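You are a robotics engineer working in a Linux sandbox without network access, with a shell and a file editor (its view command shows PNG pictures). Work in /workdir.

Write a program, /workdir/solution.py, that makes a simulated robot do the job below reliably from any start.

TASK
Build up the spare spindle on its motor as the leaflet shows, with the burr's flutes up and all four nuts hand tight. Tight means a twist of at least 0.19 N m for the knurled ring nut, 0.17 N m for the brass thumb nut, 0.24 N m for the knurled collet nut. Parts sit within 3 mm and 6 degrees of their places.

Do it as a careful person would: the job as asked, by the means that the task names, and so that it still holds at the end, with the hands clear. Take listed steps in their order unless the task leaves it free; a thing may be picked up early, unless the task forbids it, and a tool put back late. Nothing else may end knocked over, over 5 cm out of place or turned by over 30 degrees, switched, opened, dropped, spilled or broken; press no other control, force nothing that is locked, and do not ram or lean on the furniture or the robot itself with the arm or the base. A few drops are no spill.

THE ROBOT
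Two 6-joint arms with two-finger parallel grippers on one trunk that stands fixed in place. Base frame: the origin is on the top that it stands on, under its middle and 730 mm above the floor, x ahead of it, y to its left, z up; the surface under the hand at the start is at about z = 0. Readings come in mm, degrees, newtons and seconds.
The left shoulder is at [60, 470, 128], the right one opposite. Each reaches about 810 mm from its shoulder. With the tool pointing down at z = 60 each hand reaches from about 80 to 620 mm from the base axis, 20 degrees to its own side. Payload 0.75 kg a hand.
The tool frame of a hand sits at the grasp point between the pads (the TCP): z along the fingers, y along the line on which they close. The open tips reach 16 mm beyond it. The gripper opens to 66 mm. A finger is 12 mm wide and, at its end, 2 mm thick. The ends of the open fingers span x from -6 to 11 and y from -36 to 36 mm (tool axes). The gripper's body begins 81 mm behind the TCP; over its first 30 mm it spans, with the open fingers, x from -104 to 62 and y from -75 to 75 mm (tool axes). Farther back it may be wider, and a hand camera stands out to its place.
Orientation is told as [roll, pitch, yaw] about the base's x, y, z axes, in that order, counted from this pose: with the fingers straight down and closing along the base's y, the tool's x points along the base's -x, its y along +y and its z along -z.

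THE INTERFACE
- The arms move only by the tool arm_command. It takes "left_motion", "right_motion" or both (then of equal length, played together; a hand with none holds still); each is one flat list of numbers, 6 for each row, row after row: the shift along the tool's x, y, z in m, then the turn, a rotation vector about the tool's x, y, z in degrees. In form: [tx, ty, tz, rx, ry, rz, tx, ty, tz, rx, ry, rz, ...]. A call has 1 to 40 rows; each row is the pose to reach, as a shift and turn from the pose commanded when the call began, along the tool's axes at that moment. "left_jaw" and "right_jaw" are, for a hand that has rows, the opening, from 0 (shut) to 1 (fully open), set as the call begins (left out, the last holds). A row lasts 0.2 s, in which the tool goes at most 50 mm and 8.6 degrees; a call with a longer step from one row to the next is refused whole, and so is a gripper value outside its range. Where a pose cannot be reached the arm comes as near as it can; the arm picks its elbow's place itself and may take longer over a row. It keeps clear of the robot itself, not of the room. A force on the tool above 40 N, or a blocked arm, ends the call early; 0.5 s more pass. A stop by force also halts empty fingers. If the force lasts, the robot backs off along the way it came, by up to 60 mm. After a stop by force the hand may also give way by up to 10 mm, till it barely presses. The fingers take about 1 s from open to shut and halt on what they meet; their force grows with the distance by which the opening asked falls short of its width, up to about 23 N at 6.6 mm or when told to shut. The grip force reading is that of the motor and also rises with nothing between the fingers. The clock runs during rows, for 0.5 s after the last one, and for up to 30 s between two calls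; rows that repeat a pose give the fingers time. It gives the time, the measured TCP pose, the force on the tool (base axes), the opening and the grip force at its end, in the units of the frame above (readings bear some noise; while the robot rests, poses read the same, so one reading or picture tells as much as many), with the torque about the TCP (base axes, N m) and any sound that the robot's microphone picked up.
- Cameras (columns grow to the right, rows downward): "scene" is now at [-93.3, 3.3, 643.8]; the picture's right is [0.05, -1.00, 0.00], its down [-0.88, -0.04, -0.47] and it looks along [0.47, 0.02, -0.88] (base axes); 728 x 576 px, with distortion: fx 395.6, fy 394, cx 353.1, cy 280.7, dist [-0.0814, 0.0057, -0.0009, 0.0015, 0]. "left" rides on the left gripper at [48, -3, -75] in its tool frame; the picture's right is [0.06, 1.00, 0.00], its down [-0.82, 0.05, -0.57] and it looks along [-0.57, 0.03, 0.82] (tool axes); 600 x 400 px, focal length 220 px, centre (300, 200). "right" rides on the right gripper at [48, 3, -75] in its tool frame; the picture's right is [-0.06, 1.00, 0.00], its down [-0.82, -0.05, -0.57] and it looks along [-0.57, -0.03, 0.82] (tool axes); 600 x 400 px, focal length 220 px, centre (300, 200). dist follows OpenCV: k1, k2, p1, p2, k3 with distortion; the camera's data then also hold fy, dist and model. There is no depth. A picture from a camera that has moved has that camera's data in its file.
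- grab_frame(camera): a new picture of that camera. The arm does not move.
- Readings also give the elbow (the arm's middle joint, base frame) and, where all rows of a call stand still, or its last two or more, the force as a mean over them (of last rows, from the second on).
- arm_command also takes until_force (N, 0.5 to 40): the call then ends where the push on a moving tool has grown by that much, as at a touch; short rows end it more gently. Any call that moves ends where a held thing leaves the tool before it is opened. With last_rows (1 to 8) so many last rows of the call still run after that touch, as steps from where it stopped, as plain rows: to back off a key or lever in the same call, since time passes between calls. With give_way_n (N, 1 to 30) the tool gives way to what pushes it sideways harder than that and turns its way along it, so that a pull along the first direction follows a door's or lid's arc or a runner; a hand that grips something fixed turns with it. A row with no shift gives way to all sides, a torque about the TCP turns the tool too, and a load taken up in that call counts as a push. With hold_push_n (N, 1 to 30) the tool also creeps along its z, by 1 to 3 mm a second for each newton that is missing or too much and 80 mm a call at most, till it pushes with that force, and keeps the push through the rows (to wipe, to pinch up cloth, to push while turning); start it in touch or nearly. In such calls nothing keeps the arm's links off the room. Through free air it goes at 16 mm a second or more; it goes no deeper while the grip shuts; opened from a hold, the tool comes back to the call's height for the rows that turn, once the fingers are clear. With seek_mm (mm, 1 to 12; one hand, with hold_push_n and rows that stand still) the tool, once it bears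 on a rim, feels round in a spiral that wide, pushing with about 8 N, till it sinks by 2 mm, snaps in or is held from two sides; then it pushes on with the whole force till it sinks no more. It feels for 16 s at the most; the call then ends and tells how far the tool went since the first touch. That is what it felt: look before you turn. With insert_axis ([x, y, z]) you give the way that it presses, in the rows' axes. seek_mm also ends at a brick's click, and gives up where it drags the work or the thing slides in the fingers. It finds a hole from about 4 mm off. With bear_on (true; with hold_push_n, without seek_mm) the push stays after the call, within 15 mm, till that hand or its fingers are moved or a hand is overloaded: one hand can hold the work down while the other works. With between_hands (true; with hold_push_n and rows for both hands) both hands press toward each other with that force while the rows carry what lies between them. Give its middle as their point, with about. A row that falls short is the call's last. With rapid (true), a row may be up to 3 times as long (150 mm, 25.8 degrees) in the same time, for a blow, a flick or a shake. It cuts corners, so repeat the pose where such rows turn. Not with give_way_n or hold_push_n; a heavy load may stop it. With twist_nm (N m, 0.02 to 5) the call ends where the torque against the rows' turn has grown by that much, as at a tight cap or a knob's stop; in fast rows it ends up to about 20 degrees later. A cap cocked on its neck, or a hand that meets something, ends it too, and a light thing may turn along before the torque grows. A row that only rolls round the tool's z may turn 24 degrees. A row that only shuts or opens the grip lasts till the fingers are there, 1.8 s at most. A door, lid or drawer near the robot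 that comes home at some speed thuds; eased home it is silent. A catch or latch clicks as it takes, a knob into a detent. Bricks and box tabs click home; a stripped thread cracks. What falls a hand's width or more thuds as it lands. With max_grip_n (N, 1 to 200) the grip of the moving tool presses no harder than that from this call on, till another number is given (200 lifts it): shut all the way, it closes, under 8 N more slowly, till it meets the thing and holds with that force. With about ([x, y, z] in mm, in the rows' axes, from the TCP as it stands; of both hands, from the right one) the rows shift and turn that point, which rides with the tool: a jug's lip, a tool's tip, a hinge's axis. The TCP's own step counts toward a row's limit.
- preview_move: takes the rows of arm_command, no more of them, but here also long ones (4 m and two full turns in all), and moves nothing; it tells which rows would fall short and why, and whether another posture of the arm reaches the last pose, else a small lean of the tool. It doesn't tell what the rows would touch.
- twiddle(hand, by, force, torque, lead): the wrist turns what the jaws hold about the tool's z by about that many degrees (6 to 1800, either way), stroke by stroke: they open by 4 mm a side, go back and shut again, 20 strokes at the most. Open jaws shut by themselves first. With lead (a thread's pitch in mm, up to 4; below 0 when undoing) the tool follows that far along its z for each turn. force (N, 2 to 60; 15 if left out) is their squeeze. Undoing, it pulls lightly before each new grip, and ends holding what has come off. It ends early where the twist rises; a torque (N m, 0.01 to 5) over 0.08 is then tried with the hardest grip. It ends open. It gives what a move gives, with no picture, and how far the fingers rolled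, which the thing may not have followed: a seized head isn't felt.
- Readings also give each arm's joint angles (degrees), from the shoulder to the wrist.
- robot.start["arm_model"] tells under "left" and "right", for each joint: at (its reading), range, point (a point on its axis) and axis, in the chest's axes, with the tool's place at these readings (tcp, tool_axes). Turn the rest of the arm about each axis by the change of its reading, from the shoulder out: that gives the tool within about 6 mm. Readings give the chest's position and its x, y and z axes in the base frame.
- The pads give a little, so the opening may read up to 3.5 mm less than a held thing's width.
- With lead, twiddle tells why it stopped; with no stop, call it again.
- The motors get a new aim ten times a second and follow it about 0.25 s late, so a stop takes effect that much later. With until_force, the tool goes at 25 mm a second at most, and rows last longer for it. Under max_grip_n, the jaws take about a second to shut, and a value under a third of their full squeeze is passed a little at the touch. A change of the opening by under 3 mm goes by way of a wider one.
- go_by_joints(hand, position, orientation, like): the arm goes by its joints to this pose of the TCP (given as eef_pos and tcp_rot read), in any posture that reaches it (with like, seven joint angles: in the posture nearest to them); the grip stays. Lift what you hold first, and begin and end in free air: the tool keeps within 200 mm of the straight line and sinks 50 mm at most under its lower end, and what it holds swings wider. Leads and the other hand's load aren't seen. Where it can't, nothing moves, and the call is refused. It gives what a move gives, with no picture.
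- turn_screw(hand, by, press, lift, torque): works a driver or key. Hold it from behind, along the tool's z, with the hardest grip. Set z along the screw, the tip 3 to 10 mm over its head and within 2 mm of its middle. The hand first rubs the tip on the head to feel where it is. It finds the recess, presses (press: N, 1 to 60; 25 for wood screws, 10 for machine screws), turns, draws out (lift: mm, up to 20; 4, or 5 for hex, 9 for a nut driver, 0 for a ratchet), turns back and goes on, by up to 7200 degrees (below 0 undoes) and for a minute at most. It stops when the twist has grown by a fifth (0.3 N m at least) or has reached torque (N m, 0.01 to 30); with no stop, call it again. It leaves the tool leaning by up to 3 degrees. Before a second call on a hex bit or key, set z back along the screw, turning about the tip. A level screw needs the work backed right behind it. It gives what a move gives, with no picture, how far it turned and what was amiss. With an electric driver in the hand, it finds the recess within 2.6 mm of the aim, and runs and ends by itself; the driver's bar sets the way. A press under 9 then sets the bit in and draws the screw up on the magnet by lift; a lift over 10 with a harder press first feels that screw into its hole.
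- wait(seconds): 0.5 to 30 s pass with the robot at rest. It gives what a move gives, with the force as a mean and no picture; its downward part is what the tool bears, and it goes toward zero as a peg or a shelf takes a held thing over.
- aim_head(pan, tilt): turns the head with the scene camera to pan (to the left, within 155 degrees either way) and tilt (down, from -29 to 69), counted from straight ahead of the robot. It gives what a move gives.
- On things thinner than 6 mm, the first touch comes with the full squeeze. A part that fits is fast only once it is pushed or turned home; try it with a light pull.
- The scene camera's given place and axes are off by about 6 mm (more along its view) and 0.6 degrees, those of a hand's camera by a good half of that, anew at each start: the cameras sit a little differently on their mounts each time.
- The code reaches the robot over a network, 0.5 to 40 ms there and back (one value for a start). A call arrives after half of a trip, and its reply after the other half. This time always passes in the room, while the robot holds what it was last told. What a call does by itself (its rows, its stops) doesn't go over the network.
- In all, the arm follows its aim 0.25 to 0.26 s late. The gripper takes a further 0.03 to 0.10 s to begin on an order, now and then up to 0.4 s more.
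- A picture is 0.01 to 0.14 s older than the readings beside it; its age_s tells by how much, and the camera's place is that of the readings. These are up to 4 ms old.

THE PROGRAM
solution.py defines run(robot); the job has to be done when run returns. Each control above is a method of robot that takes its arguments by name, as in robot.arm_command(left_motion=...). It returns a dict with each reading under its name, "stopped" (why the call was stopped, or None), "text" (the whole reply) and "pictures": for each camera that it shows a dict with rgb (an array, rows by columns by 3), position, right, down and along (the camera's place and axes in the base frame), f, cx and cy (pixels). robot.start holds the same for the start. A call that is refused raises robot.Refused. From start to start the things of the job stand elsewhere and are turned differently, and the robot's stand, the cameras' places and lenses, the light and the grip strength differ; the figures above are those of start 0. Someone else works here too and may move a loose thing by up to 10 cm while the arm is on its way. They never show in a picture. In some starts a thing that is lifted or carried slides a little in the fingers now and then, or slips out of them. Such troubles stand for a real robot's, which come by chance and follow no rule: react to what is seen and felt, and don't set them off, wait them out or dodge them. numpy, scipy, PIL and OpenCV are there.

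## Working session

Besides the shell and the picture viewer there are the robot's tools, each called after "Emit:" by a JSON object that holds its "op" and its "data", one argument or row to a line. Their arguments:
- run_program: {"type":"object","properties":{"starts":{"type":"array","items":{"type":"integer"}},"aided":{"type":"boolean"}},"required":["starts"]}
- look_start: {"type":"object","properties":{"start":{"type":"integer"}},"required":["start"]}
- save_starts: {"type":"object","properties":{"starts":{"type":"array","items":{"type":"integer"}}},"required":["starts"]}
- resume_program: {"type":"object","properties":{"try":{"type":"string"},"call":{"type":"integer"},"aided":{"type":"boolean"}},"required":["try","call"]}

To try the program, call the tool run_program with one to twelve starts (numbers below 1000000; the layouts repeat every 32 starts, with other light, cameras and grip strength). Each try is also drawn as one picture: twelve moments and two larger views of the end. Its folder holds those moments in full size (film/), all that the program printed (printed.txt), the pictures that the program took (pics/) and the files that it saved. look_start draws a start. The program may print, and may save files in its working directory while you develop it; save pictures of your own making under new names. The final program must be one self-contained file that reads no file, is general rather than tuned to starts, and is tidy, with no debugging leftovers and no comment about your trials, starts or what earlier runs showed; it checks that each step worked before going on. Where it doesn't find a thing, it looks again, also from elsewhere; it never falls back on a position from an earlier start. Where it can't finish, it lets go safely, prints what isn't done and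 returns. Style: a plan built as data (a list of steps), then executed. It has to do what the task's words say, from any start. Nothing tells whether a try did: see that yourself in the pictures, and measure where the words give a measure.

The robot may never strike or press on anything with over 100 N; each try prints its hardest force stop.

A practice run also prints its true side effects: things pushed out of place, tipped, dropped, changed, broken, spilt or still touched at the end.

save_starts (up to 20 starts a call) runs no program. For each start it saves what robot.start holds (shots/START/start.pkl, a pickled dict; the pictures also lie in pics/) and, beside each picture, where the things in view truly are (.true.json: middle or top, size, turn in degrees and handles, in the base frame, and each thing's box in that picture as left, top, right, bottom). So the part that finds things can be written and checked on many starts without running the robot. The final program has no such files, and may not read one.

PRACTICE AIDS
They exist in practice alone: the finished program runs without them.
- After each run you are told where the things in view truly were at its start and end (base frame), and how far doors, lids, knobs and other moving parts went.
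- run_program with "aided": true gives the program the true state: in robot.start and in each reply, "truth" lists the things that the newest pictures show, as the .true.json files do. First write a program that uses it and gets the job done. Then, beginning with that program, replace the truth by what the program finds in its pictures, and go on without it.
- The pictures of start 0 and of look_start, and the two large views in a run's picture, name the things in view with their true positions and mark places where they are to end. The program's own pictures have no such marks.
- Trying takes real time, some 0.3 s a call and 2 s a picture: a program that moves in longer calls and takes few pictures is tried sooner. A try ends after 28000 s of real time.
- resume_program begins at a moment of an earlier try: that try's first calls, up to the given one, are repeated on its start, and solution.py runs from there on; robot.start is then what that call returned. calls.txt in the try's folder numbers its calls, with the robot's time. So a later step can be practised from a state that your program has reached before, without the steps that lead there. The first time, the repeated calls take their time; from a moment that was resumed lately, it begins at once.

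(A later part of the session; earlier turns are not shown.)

```bash
cd /workdir/dev; cat d_arm.py e_parts.py
```

```text
from c_view import *

# ---------------------------------------------------------------- the arms

SHOULDERS = {"left": np.array([60.0, 470.0, 128.0]), "right": np.array([60.0, -470.0, 128.0])}
UPPER_ARM, ELBOW_OFFSET, FOREARM, WRIST = 300.0, 60.0, 300.0, 199.7
LOWEST = np.array([-170.0, -100.0, 22.0, -165.0, 12.0, -168.0])
HIGHEST = np.array([170.0, 67.0, 165.0, 165.0, 121.0, 168.0])
LENSES = {"left": pose(turn((-28.07, -26.44, 83.62)), (47.9, -3.0, -74.0)),
          "right": pose(turn((-26.87, -28.49, 90.17)), (47.9, 2.9, -74.3))}
JAW, TIP = 66.0, 16.2
PLAY = np.array([0.15, 0.62, 0.3, 0.11, 0.15, 0.06])      # by which friction holds each joint back
LEEWAY = np.array([4.0, 3.0, 7.0, 8.0, 4.0, 6.0])         # from these working limits to the joints' ends

# The arm as a chain of single motions: (which of the six, joint or None, fixed amount, how far it may be off).
CHAIN = (
    (0, None, 0, 7.0), (1, None, 0, 7.0), (2, None, 0, 4.0), (3, None, 0, 0.4), (4, None, 0, 0.4),
    (5, 0, 0, 2.2), (3, None, 0, 0.3), (0, None, 0, 1.0), (4, 1, 0, 1.2),
    (0, None, ELBOW_OFFSET, 1.0), (2, None, UPPER_ARM, 2.0), (3, None, 0, 0.15), (4, 2, 0, 1.2),
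    (2, None, FOREARM, 2.0), (0, None, 0, 0.5), (1, None, 0, 0.7), (5, 3, 0, 2.2), (4, 4, 0, 2.2),
    (3, None, 0, 0.15), (2, None, WRIST, 1.5), (5, 5, 0, 3.0))
JOINTS = [k for k, link in enumerate(CHAIN) if link[1] is not None]
DOUBT = np.array([link[3] for link in CHAIN] + [0.6, 0.6, 0.6, 0.3, 0.3, 0.3])

# One finger: x, y outward from the pad, z. Its outline at some heights, and the edges its camera sees.
FINGER = ((16.5, -4.0, 8.0, 0.0, 2.0), (-35.0, -19.5, 19.0, 4.8, 24.5), (-55.0, -26.0, 22.0, 6.8, 32.0),
          (-81.0, -26.0, 24.0, 8.0, 36.0))
FINGER_EDGES = np.array([
    [5.85, 0, 16.14, -3.85, 0.2, 16.18], [-2.26, 0.39, 14.43, -24.19, 6.18, -49.54],
    [8.36, 1.7, 16.81, 18.8, 24.29, -35.02], [7.1, 5.1, -27.69, 10.64, 7.33, -46.91],
    [13.28, 7.07, -46.35, 20.61, 8.16, -54.19], [7.47, 8.07, -55.4, 18.69, 8.37, -55.26]]).reshape(-1, 2, 3)
PALM = Shape(Solid(-108, -81, 2, (21, 73)), Solid(-200, -108, 10, (22, 32)),
             Solid(-105, -72, 2, (15, 16), (45, 0)), Solid(-86, -74, 4, (18, 0), (18, 0)),
             Solid(-150, -105, 2, (38, 21), (-64, 0)))


class Trouble(Exception):
    """A move or a step did not come out as it should."""


def link_pose(which, amount):
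    T = np.eye(4)
    if which < 3:
        T[which, 3] = amount
    else:
        i, j, c, s = (which + 1) % 3, (which + 2) % 3, math.cos(math.radians(amount)), math.sin(math.radians(amount))
        T[i, i], T[i, j], T[j, i], T[j, j] = c, -s, s, c
    return T


def link_poses(shoulder, q, errors=np.zeros(len(CHAIN))):
    """The frame after each motion of the chain; the last one is the tool."""
    frames = [shoulder]
    for (which, joint, amount, _), error in zip(CHAIN, errors):
        amount = (amount if joint is None else q[joint]) + error
        frames.append(frames[-1] @ link_pose(which, amount) if amount else frames[-1])
    return frames[1:]


def joints_for(T):
    """Joint angles that put the tool of a faultless arm at T, told from its shoulder; the elbow is up."""
    x, y, z = (T[:3, 3] - WRIST * T[:3, 2]).tolist()
    upper, offset = math.hypot(UPPER_ARM, ELBOW_OFFSET), math.atan2(ELBOW_OFFSET, UPPER_ARM)
    bend = math.acos(min(1, max(-1, (x * x + y * y + z * z - upper ** 2 - FOREARM ** 2) / (2 * upper * FOREARM))))
    lift = math.atan2(math.hypot(x, y), z) - math.atan2(FOREARM * math.sin(bend), upper + FOREARM * math.cos(bend))
    waist = math.atan2(y, x)
    c, s, cf, sf = math.cos(waist), math.sin(waist), math.cos(lift + bend), math.sin(lift + bend)
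    M = (np.array([[c * cf, s * cf, -sf], [-s, c, 0], [c * sf, s * sf, cf]]) @ T[:3, :3]).tolist()
    return np.degrees([waist, lift - offset, bend + offset,
                       math.atan2(M[1][2], M[0][2]), math.acos(max(-1, min(1, M[2][2]))), math.atan2(M[2][1], -M[2][0])])


def joint_room(q):
    """Degrees between a posture and the nearest limit."""
    return float(np.minimum(q - LOWEST, HIGHEST - q).min())


def wrist_reach(q):
    lift, bend = np.radians(q[1:3])
    return UPPER_ARM * math.sin(lift) + ELBOW_OFFSET * math.cos(lift) + FOREARM * math.sin(lift + bend)


def droop(q):
    """By how much the arm's own weight draws the joints past their aim."""
    return np.array([0, 0.003 * (wrist_reach(q) - 270), 0, 0, 0.15, 0])


def both_fingers(points, gap):
    points = points + (0, gap / 2, 0)
    return np.r_[points, points * (1, -1, 1)]


@functools.cache
def finger_skin():
    heights = np.r_[np.arange(16.5, -8, -3.0), np.arange(-11, -82, -7.0)]
    rings = np.array([np.interp(-heights, -np.array(FINGER)[:, 0], column) for column in np.array(FINGER).T]).T
    return np.array([(x, y, z) for z, x0, x1, y0, y1 in rings
                     for x in np.linspace(x0, x1, 7) for y in np.linspace(y0, y1, 4)
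                     if x in (x0, x1) or y in (y0, y1)])


@functools.cache
def hand_clouds(*gaps):
    """The fingertips at these openings, and the rest of the hand."""
    fingers = np.concatenate([both_fingers(finger_skin(), gap) for gap in gaps])
    tips = fingers[:, 2] > -5
    return Cloud(fingers[tips]), Cloud(np.r_[fingers[~tips], PALM.skin(6)[0]], 32)


class FingerEdges:
    """The open fingers as a shape that can be fitted in their own camera's picture."""
    middle = np.zeros(3)

    @staticmethod
    def edges(eye, step):
        share = np.linspace(0.12, 0.88, 14)[:, None, None]
        points = (FINGER_EDGES[:, 0] * (1 - share) + FINGER_EDGES[:, 1] * share).reshape(-1, 3)
        tangents = np.tile(unit(FINGER_EDGES[:, 1] - FINGER_EDGES[:, 0]), (len(share), 1))
        return both_fingers(points, JAW), both_fingers(tangents, 0)


def camera_of(picture):
    axes = np.c_[picture["right"], picture["down"], picture["along"]]
    return pose(Rotation.from_matrix(axes).as_matrix(), picture["position"])


class Arm:
    """One arm: where its tool truly is, learnt from its pictures of the motor, and how to move it there.

    True poses are told in the motor's frame; `q` are joint angles as the motors read them.
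    """

    def __init__(self, robot, hand, stand):
        self.robot, self.hand = robot, hand
        self.shoulder = pose(p=SHOULDERS[hand])
        self.root = stand @ self.shoulder
        self.note(robot.start)
        self.aim = self.read_pose
        picture = robot.start["pictures"][hand]
        self.told_lens = inv(self.read_pose) @ camera_of(picture)
        self.lens = self.find_lens(picture)
        self.errors, self.doubt = np.zeros(len(DOUBT)), np.diag(DOUBT ** 2)
        self.sights, self.drift = [], np.eye(4)
        self.sag, self.was_stopped = np.zeros(6), False
        self.load = None          # what it holds, placed in the tool's frame

    # -- readings

    def note(self, reply):
        self.reply = reply
        roll, pitch, yaw = reply[self.hand + "_tcp_rot"]
        self.read_pose = pose(rz(yaw) @ ry(pitch) @ rx(roll) @ DOWN, reply[self.hand + "_eef_pos"])
        self.q = joints_for(inv(self.shoulder) @ self.read_pose)
        self.gap = reply[self.hand + "_finger_gap"]

    @property
    def tool(self):
        return self.tool_at(self.q)

    def tool_at(self, q):
        return self.drift @ link_poses(self.root, q, self.errors)[-1]

    def rough_joints(self, T):
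        return joints_for(inv(self.root) @ T) - self.errors[JOINTS]

    def joints(self, T, rounds=3):
        """The readings at which the tool is truly at T."""
        home = inv(self.root)
        q = wanted = joints_for(home @ T)
        for _ in range(rounds):
            q = q + wrap(wanted - joints_for(home @ self.tool_at(q)))
        return q

    # -- learning where the hand is

    def find_lens(self, picture):
        """Where the camera sits on the hand, from the fingers in its picture."""
        view, fingers = View(picture, LENSES[self.hand]), Body(FingerEdges, np.eye(4))
        steps = np.array([(*xyz, 0, 0, 0) for xyz in itertools.product(np.arange(-11, 11.1, 0.8), repeat=3)])
        start = nudged(fingers.T, steps[edge_scores(fingers, [view], steps)[0].argmax()])
        found = fit(fingers, [view], spread_of(4, 4, 4, 0.15, 0.15, 0.15), start=start)
        return inv(found.T) @ LENSES[self.hand]

    def camera_at(self, q):
        """The camera's pose, and how it moves with each error of the chain."""
        frames = link_poses(self.root, q, self.errors)
        camera = nudged(frames[-1] @ self.lens, self.errors[-6:])
        moves = np.zeros((6, len(DOUBT)))
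        for k, (frame, which) in enumerate(zip(frames + [camera] * 6, [link[0] for link in CHAIN] + list(range(6)))):
            axis = frame[:3, which % 3]
            moves[:, k] = np.r_[axis, 0, 0, 0] if which < 3 else np.r_[np.radians(np.cross(frame[:3, 3], axis)), axis]
        return camera, moves

    @property
    def mount(self):
        return nudged(self.lens, self.errors[-6:])

    def snap(self):
        """A new picture, placed by what is known of the arm, with the fingers masked."""
        picture = self.robot.grab_frame(camera=self.hand)["pictures"][self.hand]
        self.q = joints_for(inv(self.shoulder) @ camera_of(picture) @ inv(self.told_lens))
        view = View(picture, self.mount)
        for finger in np.split(both_fingers(finger_skin(), self.gap), 2):
            view.open[view.outline(finger, 2) > 0] = 0
        view.q, view.camera = self.q, self.camera_at(self.q)[0]
        return view

    def sight(self, view, rig, covers=()):
        """Fits the rig in a picture and learns from it; tells whether it was there."""
        camera, moves = self.camera_at(view.q)
        floor = spread_about(spread_of(0.2, 0.2, 0.2, 0.05, 0.05, 0.05), camera)
        spread = moves @ self.doubt @ moves.T + floor
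        view.camera, start, self.drift = camera, rig.T, np.eye(4)
        found = fit(rig, [view], 4 * spread, covers, (3, 2, 1.5), start, 4)
        if found.share < 0.85 or len(self.sights) < 5:
            spread = spread + 9 * floor
            for size in (1.7, 0.15, 0.02):
                steps = scatter(spread * size, 1200)
                start = nudged(start, steps[edge_scores(Body(rig.shape, start), [view], steps, covers, 9)[0].argmax()])
            second = fit(rig, [view], 4 * spread, covers, (6, 4, 3, 2, 1.5), start, 4)
            found = second if second.share > found.share + 0.03 else found
        view.share = found.share
        if found.share * found.count < (80 if len(self.sights) < 3 else 30) or found.share < 0.45:
            return False
        view.camera = inv(found.T) @ camera
        self.sights.append((view.q, view.camera, np.linalg.solve(np.eye(6) + found.sharpness @ floor, found.sharpness)))
        self.learn()
        self.drift = view.camera @ inv(self.camera_at(view.q)[0])
        return True

    def learn(self):
        """The errors of the chain that best explain all sights so far."""
        for _ in range(3 if len(self.sights) < 6 else 1):
            sharpness, pull = np.diag(DOUBT ** -2), -self.errors / DOUBT ** 2
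            for q, seen, weight in self.sights:
                camera, moves = self.camera_at(q)
                miss = between(np.eye(4), seen @ inv(camera))
                if len(self.sights) > 4 and q is not self.sights[-1][0]:
                    weight = weight / (1 + miss @ weight @ miss / 20)
                sharpness += moves.T @ weight @ moves
                pull += moves.T @ weight @ miss
            self.doubt = np.linalg.inv(sharpness)
            self.errors = self.errors + self.doubt @ pull

    # -- moving

    def order(self, aims, jaw=None, **options):
        """Sends poses, as the robot reads them, as rows. Tells why it stopped, if it did."""
        while aims:
            rows = list(itertools.takewhile(lambda row: norm(row[3:]) < 178, (between(self.aim, T) for T in aims[:40])))
            call = {self.hand + "_motion": (np.array(rows) * (1e-3, 1e-3, 1e-3, 1, 1, 1)).ravel().tolist()}
            if jaw is not None:
                call[self.hand + "_jaw"] = float(np.clip(jaw / JAW, 0, 1))
            self.note(self.robot.arm_command(**call, **options))
            if "out of reach" in self.reply["text"]:
                self.aim = self.read_pose
                self.reset_aim()
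                raise Trouble(f"the {self.hand} arm fell short of its way")
            if self.reply["stopped"]:
                self.aim, self.was_stopped = self.aim_after_stop([self.aim] + aims[:len(rows)]), True
                return self.reply["stopped"]
            self.aim, aims = aims[len(rows) - 1], aims[len(rows):]
        return None

    def aim_after_stop(self, aims):
        if "row's line" not in self.reply["stopped"]:
            return self.read_pose
        points = [nudged(A, share * between(A, B)) for A, B in itertools.pairwise(aims) for share in np.linspace(0, 1, 21)]
        return min(points, key=lambda T: norm(T[:3, 3] - self.read_pose[:3, 3]))

    def follow(self, path, jaw=None, free=True, **options):
        """Moves through postures. Each joint is aimed past its goal by what its friction takes."""
        began = stuck = self.q
        told, aims, way = joints_for(inv(self.shoulder) @ self.aim), [self.aim], np.zeros(6)
        for q in path:
            moves = np.abs(q - stuck) > (0.025, 0.04, 0.04, 0.06, 0.06, 0.1)
            way, stuck = np.where(moves, np.sign(q - stuck), way), np.where(moves, q, stuck)
            before, told = told, np.clip(stuck - droop(stuck) + self.sag + way * PLAY, LOWEST - LEEWAY, HIGHEST + LEEWAY)
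            for pieces in itertools.count(1):
                piece = [link_poses(self.shoulder, before + (told - before) * (k + 1) / pieces)[-1] for k in range(pieces)]
                steps = [between(A, B) for A, B in itertools.pairwise(aims[-1:] + piece)]
                if all(norm(step[:3]) < 49.5 and norm(step[3:]) < 8.5 for step in steps):
                    break
            aims += piece
        stopped = self.order(aims[1:], jaw, **options)
        if free and not stopped and wrist_reach(stuck) > 200:
            trust = 0.6 if np.abs(stuck - began).max() > 15 else 0.4
            self.sag = np.clip(self.sag + trust * np.clip(stuck - self.q, -0.8, 0.8) * np.abs(way), -1.2, 1.2)
        return stopped

    def glide(self, T, step=12.0, jaw=None, rests=0, **options):
        """Moves the tool straight to T, by about `step` a row."""
        start = self.tool
        move = between(start, T)
        rows = max(1, math.ceil(max(norm(move[:3]), 3 * norm(move[3:])) / step))
        path = [self.joints(nudged(start, move * (k + 1) / rows)) for k in range(rows)]
        if joint_room(path[-1]) < -3:
            raise Trouble(f"the {self.hand} arm cannot reach there")
        return self.follow(path + path[-1:] * rests, jaw, **options)

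    def settle(self, T, near=0.5, tries=4):
        """Corrects till the tool is that near T."""
        for _ in range(tries):
            miss = between(self.tool, T)
            if norm(miss[:3]) < near and norm(miss[3:]) < near + 0.3 or self.glide(T):
                break

    def steered(self, point, xy):
        """The tool's pose if the wrist alone, which has least friction, bends to bring a point of the tool over xy."""
        T = self.tool
        wrist = carry(T, (0, 0, -WRIST))
        lever = carry(T, point) - wrist
        return pose(p=wrist) @ pose(swing(lever, np.r_[xy - wrist[:2], lever[2]])) @ pose(p=-wrist) @ T

    def steer(self, point, xy, near=0.35, tries=4):
        for _ in range(tries):
            if norm(carry(self.tool, point)[:2] - xy) < near:
                break
            self.glide(self.steered(point, xy))

    def roll(self, degrees, sink=0.0, rate=23.5, jaw=None, **options):
        """Turns the tool about its own axis, by the last joint alone."""
        rows = math.ceil(abs(degrees) / rate)
        return self.order([self.aim @ pose(rz(degrees * k / rows), (0, 0, sink * k / rows)) for k in range(1, rows + 1)],
                          jaw, **options)

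    def set_jaw(self, opening, rows=1, **options):
        return self.order([self.aim] * rows, opening, **options)

    def reset_aim(self):
        """Gives the arm its aim outright, after a call that has shifted it by an unknown amount."""
        angles = Rotation.from_matrix(self.aim[:3, :3] @ DOWN).as_euler("xyz", degrees=True)
        with contextlib.suppress(self.robot.Refused):
            self.note(self.robot.go_by_joints(hand=self.hand, position=self.aim[:3, 3].tolist(), orientation=angles.tolist()))
            self.was_stopped = False
from d_arm import *

# ---------------------------------------------------------------- the kit

MAT, FLANGE, SHAFT_STEP, SHAFT_TOP, STUD_TOP = 12.0, 94.1, 164.5, 216.5, 190.5
STUDS, DOWEL_HOLES = ((0, 49), (0, -49)), ((28, 28), (-28, -28))
BURR_HOLE = (95, -290)

BOARD = Solid(0, MAT, 1, (128, 338), (15.2, 0), rims=(False, True))
RACK = Solid(MAT, 24.2, 3, (17.2, 97), (95, -209.7), rims=(False, True), holes_below=(),
             holes=((95, -130, 4.1), (95, -180, 4.1), (95, -235, 7.5), (*BURR_HOLE, 4.1)))
PLATE = Solid(MAT, 20.2, 2, (56.9, 66.8), rims=(False, True))
RIG = Shape(
    BOARD, RACK, PLATE,
    Solid(MAT, 12.3, 0.2, (7, 75), (-103.8, 0), rims=(False, True)),
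    Solid(20, 78.5, 5, (30, 35), rims=(False, False)),
    Solid(78.5, FLANGE, 5.5, (32.5, 54.5), holes=tuple((*at, 4.7) for at in DOWEL_HOLES), holes_below=()),
    Solid(FLANGE, SHAFT_STEP, 12.3),
    Solid(SHAFT_STEP, SHAFT_TOP, 10.7, holes=((0, 0, 8.5),), holes_below=(), rims=(False, True)),
    *(Solid(FLANGE, STUD_TOP, 2.7, at=at) for at in STUDS))


def ring(height, outer, inner, **more):
    return Solid(0, height, outer, holes=((0, 0, inner),), bevel=0.8, **more)


@dataclass(eq=False)
class Kind:
    """A sort of part. Its frame is at the middle of its foot, with z along its axis."""
    name: str
    count: int
    colour: str
    shape: Shape
    width: float                  # where it is pinched
    heights: tuple                # at which it may be pinched, the best one first
    either_way: bool = False      # it is the same upside down
    round: bool = True            # else it is the same after half a turn


DOWEL = Kind("steel dowel", 2, "steel", Shape(Solid(0, 30, 3.95, bevel=0.7)), 8, (24,), either_way=True)
SHIELD = Kind("end shield", 1, "black", Shape(
    Solid(0, 10.2, 5, (33, 54.8), holes=tuple((*at, 4.3) for at in STUDS) + tuple((*at, 5) for at in DOWEL_HOLES),
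          holes_below=()),
    Solid(10.2, 22, 23, holes=((0, 0, 13.5),), holes_below=())), 46, (17,), round=False)
BEARING = Kind("ball bearing", 2, "red", Shape(ring(12, 23.3, 12.8, lines=((12, 15.8), (12, 19.9), (0, 15.8), (0, 19.9)))),
               47, (7,), either_way=True)
SPACER = Kind("brass spacer", 1, "brass", Shape(ring(16, 17, 13)), 34, (9,), either_way=True)
RING_NUT = Kind("knurled ring nut", 1, "blue", Shape(ring(11, 19.7, 12.8)), 40, (6.5,), either_way=True)
HOUSING = Kind("nose housing", 1, "steel", Shape(
    Solid(0, 76, 29, holes=((0, 0, 11.8),), holes_below=((0, 0, 24.4),), bevel=0.5),
    *(Solid(66.3, 76, 2, (9, 15), (0, side * 43), holes=((0, side * 49, 4.9),), holes_below=((0, side * 49, 3.8),))
      for side in (1, -1))), 58, (64, 48, 38, 30), round=False)
THUMB_NUT = Kind("brass thumb nut", 2, "brass", Shape(
    Solid(0, 4, 7, holes_below=((0, 0, 3.35),)), Solid(4, 15, 10.7, holes=((0, 0, 3.35),), holes_below=())), 22, (10,))
DUST_RING = Kind("dust ring", 1, "orange", Shape(ring(10, 18.9, 11.1)), 38, (6,), either_way=True)
COLLET = Kind("spring collet", 1, "steel", Shape(
    Solid(0, 19, 6.1, r_top=8.3, holes_below=((0, 0, 4.5),), rims=(True, False)),
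    Solid(19, 27, 8.3, holes=((0, 0, 3.2),), holes_below=(), rims=(False, True))), 17, (23,))
BURR = Kind("gold trimming burr", 1, "purple", Shape(Solid(0, 36, 3), Solid(36, 41, 4.4), Solid(41, 62, 3.9, rims=(False, True))),
            8, (52,))
COLLET_NUT = Kind("knurled collet nut", 1, "black", Shape(
    Solid(0, 20, 15.7, holes_below=((0, 0, 11),)), Solid(20, 24, 14.6, holes=((0, 0, 5.5),), holes_below=(), rims=(False, True))),
    32, (13,))
KINDS = (SHIELD, HOUSING, BEARING, RING_NUT, DUST_RING, BURR, SPACER, THUMB_NUT, COLLET_NUT, COLLET, DOWEL)


class Part(Body):
    """A part of the kit, where it is thought to be."""

    def __init__(self, kind, T, score=0.0, share=0.0):
        super().__init__(kind.shape, T)
        self.kind, self.score, self.share = kind, score, share
        self.flat, self.fitted = True, False

    @property
    def tilt(self):
        tilt = angle(self.T[:3, 2], UP)
        return min(tilt, 180 - tilt) if self.kind.either_way else tilt


def ground(xy):
    """The height of what a loose part would rest on."""
    heights = np.zeros(len(xy))
    for solid in (BOARD, RACK, PLATE):
        heights[(np.abs(xy - solid.at) < np.add(solid.core, solid.r)).all(1)] = solid.z1
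    return heights


def rested(shape, R, xy):
    """The pose of a shape turned by R and let down with its middle over xy."""
    T = pose(R, np.r_[xy, 0] - R @ shape.middle)
    points = carry(T, shape.skin(4)[0])
    return shift(z=(ground(points[:, :2]) - points[:, 2]).max()) @ T


def fixtures(stand):
    """What the arms must keep off besides the kit: table, walls, leaflet and the robot's own feet."""
    room = Shape(Solid(-40, 0, 1, (900, 1200)), Solid(0, 1200, 1, (900, 50), (0, 640)), Solid(0, 1200, 1, (50, 1200), (430, 0)))
    leaflet = Shape(Solid(0, 130, 1, (130, 275), (300, -290)), Solid(130, 275, 1, (115, 275), (320, -290)))
    mast = Shape(Solid(0, 25, 58, at=(8, 0)), Solid(0, 700, 32))
    feet = Shape(*(Solid(0, top, r, at=tuple(SHOULDERS[hand][:2])) for hand in HANDS for top, r in ((15, 112), (110, 80))))
    return [Body(room, np.eye(4)), Body(leaflet, np.eye(4)), Body(mast, stand), Body(feet, stand)]
```

```bash
cd /workdir/dev; cat f_plan.py g_find.py h_grip.py i_bench.py
```

```text
from e_parts import *

# ---------------------------------------------------------------- moving among things


def facing(azimuth, lean, at=(0, 0, 0)):
    """A tool pose whose camera looks along the azimuth, its fingers leaning that way from straight down."""
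    return pose(rz(azimuth) @ ry(-lean) @ DOWN, at)


BALLS = np.r_[[30] * 4, 38, [32] * 5, 42, 45]


def arm_room(arm, q, obstacles):
    """The room round the upper arm and the forearm, which are covered with balls."""
    waist, lift, bend = (q + arm.errors[JOINTS])[:3]
    ahead = level(waist)
    upper, offset, fore = (ahead * math.sin(a) + UP * math.cos(a) for a in np.radians([lift, lift + 90, lift + bend]))
    balls = np.r_[np.outer((0.4, 0.6, 0.8, 1), UPPER_ARM * upper),
                  UPPER_ARM * upper + ELBOW_OFFSET * offset + np.outer(np.arange(8) / 7, FOREARM * fore)]
    return (obstacles.distance(carry(arm.root, balls)) - BALLS).min()


def clearance(arm, q, obstacles, within=30.0):
    """The room round an arm in a posture, with what it holds."""
    T = arm.tool_at(q)
    rooms = [obstacles.room(cloud, T, within) for cloud in hand_clouds(2 * round(arm.gap / 2))]
    if arm.load:
        rooms.append(obstacles.room(arm.load.shape.cloud, T @ arm.load.T, within))
    return min(*rooms, arm_room(arm, q, obstacles) + 15)


def postures(stations, spacing=36.0):
    """Postures from station to station, about `spacing` mm of the hand's way apart."""
    path = []
    for a, b in itertools.pairwise(stations):
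        A, B = (link_poses(np.eye(4), q)[-1] for q in (a, b))
        way = max(norm(A[:3, 3] - B[:3, 3]), 5.0 * np.abs(b - a).max(), 5.0 * norm(between(A, B)[3:]))
        count = max(1, math.ceil(way / spacing))
        path += [a + (b - a) * (k + 1) / count for k in range(count)]
    return path


def raised(arm, q, height):
    """The posture with the tool lifted to a height, drawn in and tipped forward as far as that needs."""
    T = arm.tool_at(q)
    if T[2, 3] >= height:
        return q
    inward = -level(heading(T[:3, 3] - arm.root[:3, 3]))
    for back, tip in sorted(itertools.product((0, 30, 70, 120, 180), (0, 15, 30, 50)), key=lambda v: v[0] + 3 * v[1]):
        R = turn(np.cross(UP, inward) * tip) @ T[:3, :3]
        up = arm.joints(pose(R, np.r_[T[:2, 3], height] + back * inward), 1)
        if joint_room(up) > 0 and np.abs(up - q).max() < 110:
            return up
    return q


def route(arm, goal, bodies, margin=22.0):
    """A path of postures to the goal that keeps off the bodies."""
    start, obstacles = arm.q, Obstacles(bodies)
    ends = [(arm.tool_at(q)[:3, 3], clearance(arm, q, obstacles, margin)) for q in (start, goal)]
    ways = [[start, goal]]
    for height in (130, 190, 250, 310, 370, 430):
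        up, down = raised(arm, start, height), raised(arm, goal, height)
        ways += [[start, up, goal], [start, down, goal], [start, up, down, goal]]
        rest = raised(arm, np.array([(start[0] + goal[0]) / 2, -20, 110, 0, 90, (start[5] + goal[5]) / 2]), height)
        ways.append([start, up, rest, down, goal])
    unique = {np.round(np.unique(way, axis=0), 1).tobytes(): way for way in ways}
    paths = [postures([q for k, q in enumerate(way) if k == 0 or q is not way[k - 1]]) for way in unique.values()]
    best, least = None, np.inf
    for path in sorted(paths, key=len):
        lack = 0.0
        for a, b in itertools.pairwise([start] + path):
            for q in ((a + b) / 2, b):
                at = arm.tool_at(q)[:3, 3]
                need = min([margin] + [room - 1.0 + 0.25 * norm(at - end) for end, room in ends])
                lack = max(lack, (need - clearance(arm, q, obstacles, margin)) / max(need, 1.0))
            if lack >= least:
                break
        if lack < least:
            best, least = path, lack
        if least <= 0:
            break
    if least > 0.6:
        raise Trouble(f"no free way for the {arm.hand} arm")
    a, b = ([start] + best)[-2:]
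    return best[:-1] + [a + (b - a) * share for share in (0.6, 0.9, 1.0)]


def viewpoint(arm, target, bodies, azimuth, lean, distance, margin=30.0):
    """A posture, near the wish, from which the hand's camera has the target in plain view."""
    ray, obstacles = np.array([-0.33, 0.0, 0.944]), Obstacles(bodies)
    options = itertools.product((0, 20, -20, 40, -40, 70, -70, 100, -100), (0, 12, -12, 25, 40, 55), (0, 35, 80, 130))
    for swerve, tip, back in sorted(options, key=lambda v: abs(v[0]) + 1.5 * abs(v[1]) + 0.6 * v[2]):
        T = facing(azimuth + swerve, lean + tip, target) @ pose(p=-arm.lens[:3, 3] - ray * (distance + back))
        q = arm.joints(T, 1)
        if joint_room(q) > 3 and clearance(arm, q, obstacles, margin) >= margin - 0.01:
            eye = carry(T, arm.lens[:3, 3])
            if not any(body.hides(np.array([target + 22 * unit(eye - target)]), eye)[0] for body in bodies):
                return arm.joints(T)
    return None
from f_plan import *

# ---------------------------------------------------------------- finding things


def head_view(robot):
    picture = robot.grab_frame(camera="scene")["pictures"]["scene"]
    return View(picture, camera_of(picture))


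def find_motor(view):
    """The motor's pose in the base frame, from a head picture placed in that frame; None if it isn't seen."""
    r, g, b = np.moveaxis(view.soft, 2, 0)
    blue = cv2.morphologyEx(((b > 1.35 * r + 4) & (b > 1.12 * g)).astype(np.uint8), cv2.MORPH_CLOSE, np.ones((9, 9)))
    _, _, stats, middles = cv2.connectedComponentsWithStats(blue)
    best = None
    for k in 1 + np.argsort(-stats[1:, cv2.CC_STAT_AREA])[:3]:
        body = Body(RIG, shift(*view.on_level(middles[k], 20)[:2]) @ shift(25))
        for size, swing_ in ((60, 12), (12, 3), (4, 1)):
            steps = np.array([(x, y, 0, 0, 0, a) for x in np.linspace(-size, size, 21)
                              for y in np.linspace(-size, size, 21) for a in np.linspace(-swing_, swing_, 9)])
            body.T = nudged(body.T, steps[edge_scores(body, [view], steps, spacing=6)[0].argmax()])
        found = fit(body, [view], spread_of(8, 8, 8, 0.7, 0.7, 2), reaches=(5, 4, 3, 2, 1.5))
        if best is None or found.share * found.count > best.share * best.count:
            best = found
    return best.T if best and best.share > 0.3 else None


def downhill(xy, radius):
    """The way down if there is a step in the ground within the radius, else None."""
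    ways = np.array([level(a)[:2] for a in range(0, 360, 15)])
    heights = ground(xy + ways * radius)
    return heading((heights.mean() - heights) @ ways) if np.ptp(heights) else None


def tipped(azimuth, tilt):
    return turn(level(azimuth + 90) * tilt)


def stances(kind, xy):
    """The ways a part may rest here, each as (rotation, whether it rests flat)."""
    slope = downhill(xy, kind.shape.radius + 5)
    ends = (0,) if kind.either_way or kind in (SHIELD, BURR) else (0, 180)
    spins = [rz(a) for a in ((0,) if kind.round else range(0, 180, 10))]
    found = [(ry(end) @ spin, True) for end in ends for spin in spins]
    azimuths = np.arange(0, 180 if kind.either_way else 360, 15)
    if kind is HOUSING:
        found += [(tipped(a, 90) @ rz(a + roll), False) for a in azimuths for roll in (-17, 0, 17)]
    elif kind is not SHIELD:
        found += [(tipped(a, 90), kind not in (COLLET, THUMB_NUT, BURR)) for a in azimuths]
    if slope is not None:
        tilts = {SHIELD: (8,), HOUSING: (15,)}.get(kind, (15, 30, 48, 68))
        found += [(tipped(slope + swerve, tilt) @ ry(end) @ spin, False) for tilt in tilts for end in ends
                  for spin in spins for swerve in ((0, -30, 30) if kind.round else (0,))]
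    return found


def resting_spread(part, flat, shift_=4.0, turn_=10.0):
    """How far a part may be from where it is thought to rest; one that rests flat keeps its height and tilt."""
    spread = spread_of(shift_, shift_, 0.25, 0.4, 0.4, turn_) if flat else spread_of(*[shift_] * 3, *[turn_] * 3)
    return spread_about(spread, inv(part.T) @ pose(p=part.middle))


def evidence(part, views, covers, steps=np.zeros((1, 6))):
    """How much the pictures speak for a part, at each of some nudges."""
    scores, count = edge_scores(part, views, steps, covers, 3.0)
    return scores - 0.2 * count


def locate(kind, views, xy, radius, covers, tries=3):
    """The likeliest pose of a part of this kind near xy."""
    span = np.arange(-radius, radius + 0.1, max(1.5, radius / 8))
    grid = np.array([(x, y, z) for x in span for y in span for z in (0, -4, 4)])
    rough = []
    for R, flat in stances(kind, xy):
        part = Part(kind, rested(kind.shape, R, xy))
        ways = grid[::3] if flat else grid
        if flat:
            ways = np.c_[ways[:, :2], ground(xy + ways[:, :2]) - carry(part.T, kind.shape.skin(4)[0])[:, 2].min()]
        scores = evidence(part, views, covers, np.c_[ways @ R, np.zeros_like(ways)])
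        rough.append((scores.max(), shift(*ways[scores.argmax()]) @ part.T, flat))
    if kind is BURR and norm(np.subtract(xy, BURR_HOLE)) < radius + 15:
        rough.append((np.inf, shift(*BURR_HOLE, MAT), False))
    rough.sort(key=lambda entry: -entry[0])
    best = None
    for _, T, flat in rough[:tries] + [entry for entry in rough[tries:] if entry[2]][:1]:
        part = Part(kind, T)
        found = fit(part, views, resting_spread(part, flat), covers, (3, 3, 2, 2, 1.5))
        part.T, part.share, part.flat = found.T, found.share, flat
        part.score = evidence(part, views, covers)[0] * (1.08 if flat else 1.0)
        if best is None or part.score > best.score:
            best = part
    return best
from g_find import *

# ---------------------------------------------------------------- choosing a grip

BACK_OFF = 50.0           # from where the open hand looks at what it is about to take
FLIP = pose(ry(180))


def pinch(spin, lean, height, reach):
    """The tool's pose in a part's frame; the fingertips reach so far past the part's axis."""
    return facing(spin, lean, (0, 0, height)) @ shift(-min(2.0, abs(lean) / 10), 0, reach - TIP)


def opening_for(kind):
    return min(JAW, kind.width + 14)


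def strain(arm, T):
    """How awkward a tool pose is for an arm; infinite out of its reach."""
    q = arm.rough_joints(T)
    room = joint_room(q)
    if room < 3:
        return np.inf
    return (max(0, 42 - q[2]) / 7 + max(0, q[2] - 140) / 8 + max(0, 35 - q[4]) / 8 + max(0, 12 - room) / 8
            + abs(q[3]) / 45 + abs(q[5]) / 200 + max(0, abs(q[5]) - 100) / 20)


def hand_room(arm, T, gaps, obstacles):
    """The room round the fingertips, and that round the rest of the hand and the arm."""
    tips, rest = (obstacles.room(cloud, T, 10) for cloud in hand_clouds(*gaps))
    return tips, min(rest, arm_room(arm, arm.rough_joints(T), obstacles) - 5)


@dataclass
class Goal:
    """Where a part is to go: its pose there, and from how far above it comes straight down."""
    T: np.ndarray
    rise: float
    any_heading: bool = True
    cost: float = 0.0


@dataclass
class Grip:
    """A way to take a part and to bring it to a goal."""
    arm: Arm
    take: np.ndarray          # the tool's pose as it takes the part
    hold: np.ndarray          # the part's pose in the tool's frame
    put: np.ndarray           # the part's pose at the goal
    cost: float


def ways_to_put(arm, kind, hold, goal):
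    """Poses of a held part that meet a goal, the easiest for the arm first, each with its cost."""
    turns = range(0, 360, 10) if kind.round and goal.any_heading else (0,) if kind.round else (0, 180)
    if kind.round and goal.T[2, 2] < 0.7:
        poses = [goal.T @ pose(rz(a)) for a in range(0, 360, 5)]
        poses = [T for T in poses if abs((T @ inv(hold))[2, 1]) < 0.045]
    else:
        poses = [goal.T @ pose(rz(a)) for a in turns]
    found = []
    for T in poses:
        tool = T @ inv(hold)
        found.append((max(strain(arm, tool), 0.8 * strain(arm, shift(z=goal.rise + 16) @ tool)), T))
    return sorted((entry for entry in found if entry[0] < np.inf), key=lambda entry: entry[0])


def best_put(arm, kind, hold, goal, obstacles):
    """The best pose at the goal for a part that is held so, and its cost; None if there is no room."""
    best, gaps = None, (kind.width, opening_for(kind))
    for cost, T in ways_to_put(arm, kind, hold, goal):
        if best and cost > best[0]:
            break
        tips, rest = hand_room(arm, T @ inv(hold), gaps, obstacles)
        if tips > 0.8 and rest > 3:
            cost += goal.cost + max(0, 2.5 - tips) + max(0, 10 - rest) / 2
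            if best is None or cost < best[0]:
                best = cost, T
    return best


def pinches(part, arms, leans):
    """All pinches of a part that an arm can reach, as (cost, arm, the part's pose, spin, lean, height)."""
    kind, found = part.kind, []
    for T in [part.T] + [part.T @ shift(z=kind.shape.high[2]) @ FLIP] * kind.either_way:
        up = T[2, :3]
        first = heading(up) if norm(up[:2]) > 0.05 else 0 if not kind.round else -heading(T[:3, 0])
        for spin, lean in itertools.product(first + np.arange(0, 360, 15), leans):
            R = T[:3, :3] @ facing(spin, lean)[:3, :3]
            if R[2, 2] > -0.35 or abs(R[2, 1]) > 0.45:
                continue
            for arm, (rank, height) in itertools.product(arms, enumerate(kind.heights)):
                tool = T @ pinch(spin, lean, height, 4)
                if (cost := strain(arm, tool)) < np.inf:
                    cost = (max(cost, strain(arm, tool @ shift(z=-BACK_OFF)) - 1) + leans[lean] + 0.4 * rank
                            + 8 * abs(R[2, 1]) + 3.4 * (1 + R[2, 2]))
                    found.append((cost, arm, T, spin, lean, height))
    return sorted((entry for entry in found if entry[0] < np.inf), key=lambda entry: entry[0])


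def choose_grip(part, goals, arms, bodies, leans, reaches=(6, 4.5, 3, 1.5, 0, -1.5, -3)):
    """The best way to bring a part to one of the goals in one go, or None."""
    kind, best, puts = part.kind, None, {}
    gaps, obstacles, itself = (kind.width, opening_for(kind)), Obstacles(bodies), Obstacles([part])
    for cost, arm, T, spin, lean, height in pinches(part, arms, leans):
        if best and cost + 0.5 > best.cost:
            break
        for reach in reaches:
            hold = inv(pinch(spin, lean, height, reach))
            take = T @ inv(hold)
            key = arm.hand, lean, height, reach, round(spin) * (not kind.round)
            if puts.get(key, True) is None:
                continue
            if min(itself.room(cloud, take, 3) for cloud in hand_clouds(kind.width + 6)) < 2.0:
                continue
            tips, rest = hand_room(arm, take, gaps, obstacles)
            if rest < 1.5 and reach == reaches[0] and hand_room(arm, take @ shift(z=-9), gaps, obstacles)[1] < 3:
                break
            if tips < 1.0 or rest < 3 or min(hand_room(arm, take @ shift(z=-BACK_OFF), (JAW,), obstacles)) < 5:
                continue
            if key not in puts:
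                plain = inv(pinch(spin * (not kind.round), lean, height, reach))
                options = [put for goal in goals if (put := best_put(arm, kind, plain, goal, obstacles))]
                puts[key] = min(options, key=lambda put: put[0]) if options else None
            if puts[key]:
                total = cost + puts[key][0] + (reaches[0] - reach) / 4 + max(0, 1.8 - tips) + max(0, 10 - rest) / 2
                if best is None or total < best.cost:
                    best = Grip(arm, take, hold, puts[key][1] @ pose(rz(-spin * kind.round)), total)
                if tips > 1.8:
                    break
    return best
from h_grip import *

# ---------------------------------------------------------------- the bench

RESTS = {"left": np.array([-12.0, -35.0, 112.0, 0.0, 100.0, 0.0]), "right": np.array([12.0, -35.0, 112.0, 0.0, 100.0, 0.0])}

# Views that cover the bench: (point looked at, azimuth, lean, distance).
SURVEY = {
    "left": (((0, 130, MAT), -65, -5, 330), ((-130, 200, 0), -100, -10, 260), ((40, 350, 0), -25, -10, 270),
             ((180, 220, 0), -35, 0, 250), ((150, 20, MAT), -75, 10, 250)),
    "right": (((0, -130, MAT), 65, -5, 330), ((-130, -190, 0), 100, -10, 250), ((10, -340, 0), 30, -10, 250),
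              ((120, -230, MAT), 60, -10, 240), ((130, -60, MAT), 75, 10, 250))}


class Bench:
    """The robot, and what it knows of the things before it. Poses are told in the motor's frame."""

    def __init__(self, robot):
        self.robot = robot
        self.rig, self.parts, self.views = Body(RIG, np.eye(4)), [], []
        self.stand = self.find_stand()
        self.fixtures = fixtures(self.stand)
        self.arms = {hand: Arm(robot, hand, self.stand) for hand in HANDS}

    def find_stand(self):
        for pan, tilt in ((3, 55), (3, 65), (20, 50), (-15, 50)):
            self.robot.aim_head(pan=pan, tilt=tilt)
            motor = find_motor(head_view(self.robot))
            if motor is not None:
                return inv(pose(rz(heading(motor[:3, 0])), (*motor[:2, 3], 0)))
        raise Trouble("the motor is not in sight")

    def bodies(self, *but):
        return [self.rig] + self.fixtures + [part for part in self.parts if part not in but]

    def go(self, arm, goal, jaw=None):
        for other in self.arms.values():
            if other is not arm and np.abs(other.q - RESTS[other.hand]).max() > 8:
                other.follow(route(other, RESTS[other.hand], self.bodies()))
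        if arm.was_stopped:
            arm.reset_aim()
        path = route(arm, goal, self.bodies(), 22 if len(arm.sights) > 1 else 50)
        arm.sag *= 0.4
        stopped = arm.follow(path + path[-1:] * 2, jaw)
        if stopped:
            raise Trouble(stopped)

    def look(self, arm):
        view = arm.snap()
        held = [Body(arm.load.shape, arm.tool @ arm.load.T)] if arm.load else []
        arm.sight(view, self.rig, held + self.parts)
        return view

    def survey(self, hand):
        arm = self.arms[hand]
        for target, azimuth, lean, distance in SURVEY[hand]:
            goal = viewpoint(arm, np.array(target, float), self.bodies(), azimuth, lean, distance, 30 if arm.sights else 70)
            if goal is not None:
                self.go(arm, goal)
                self.views.append(self.look(arm))
```

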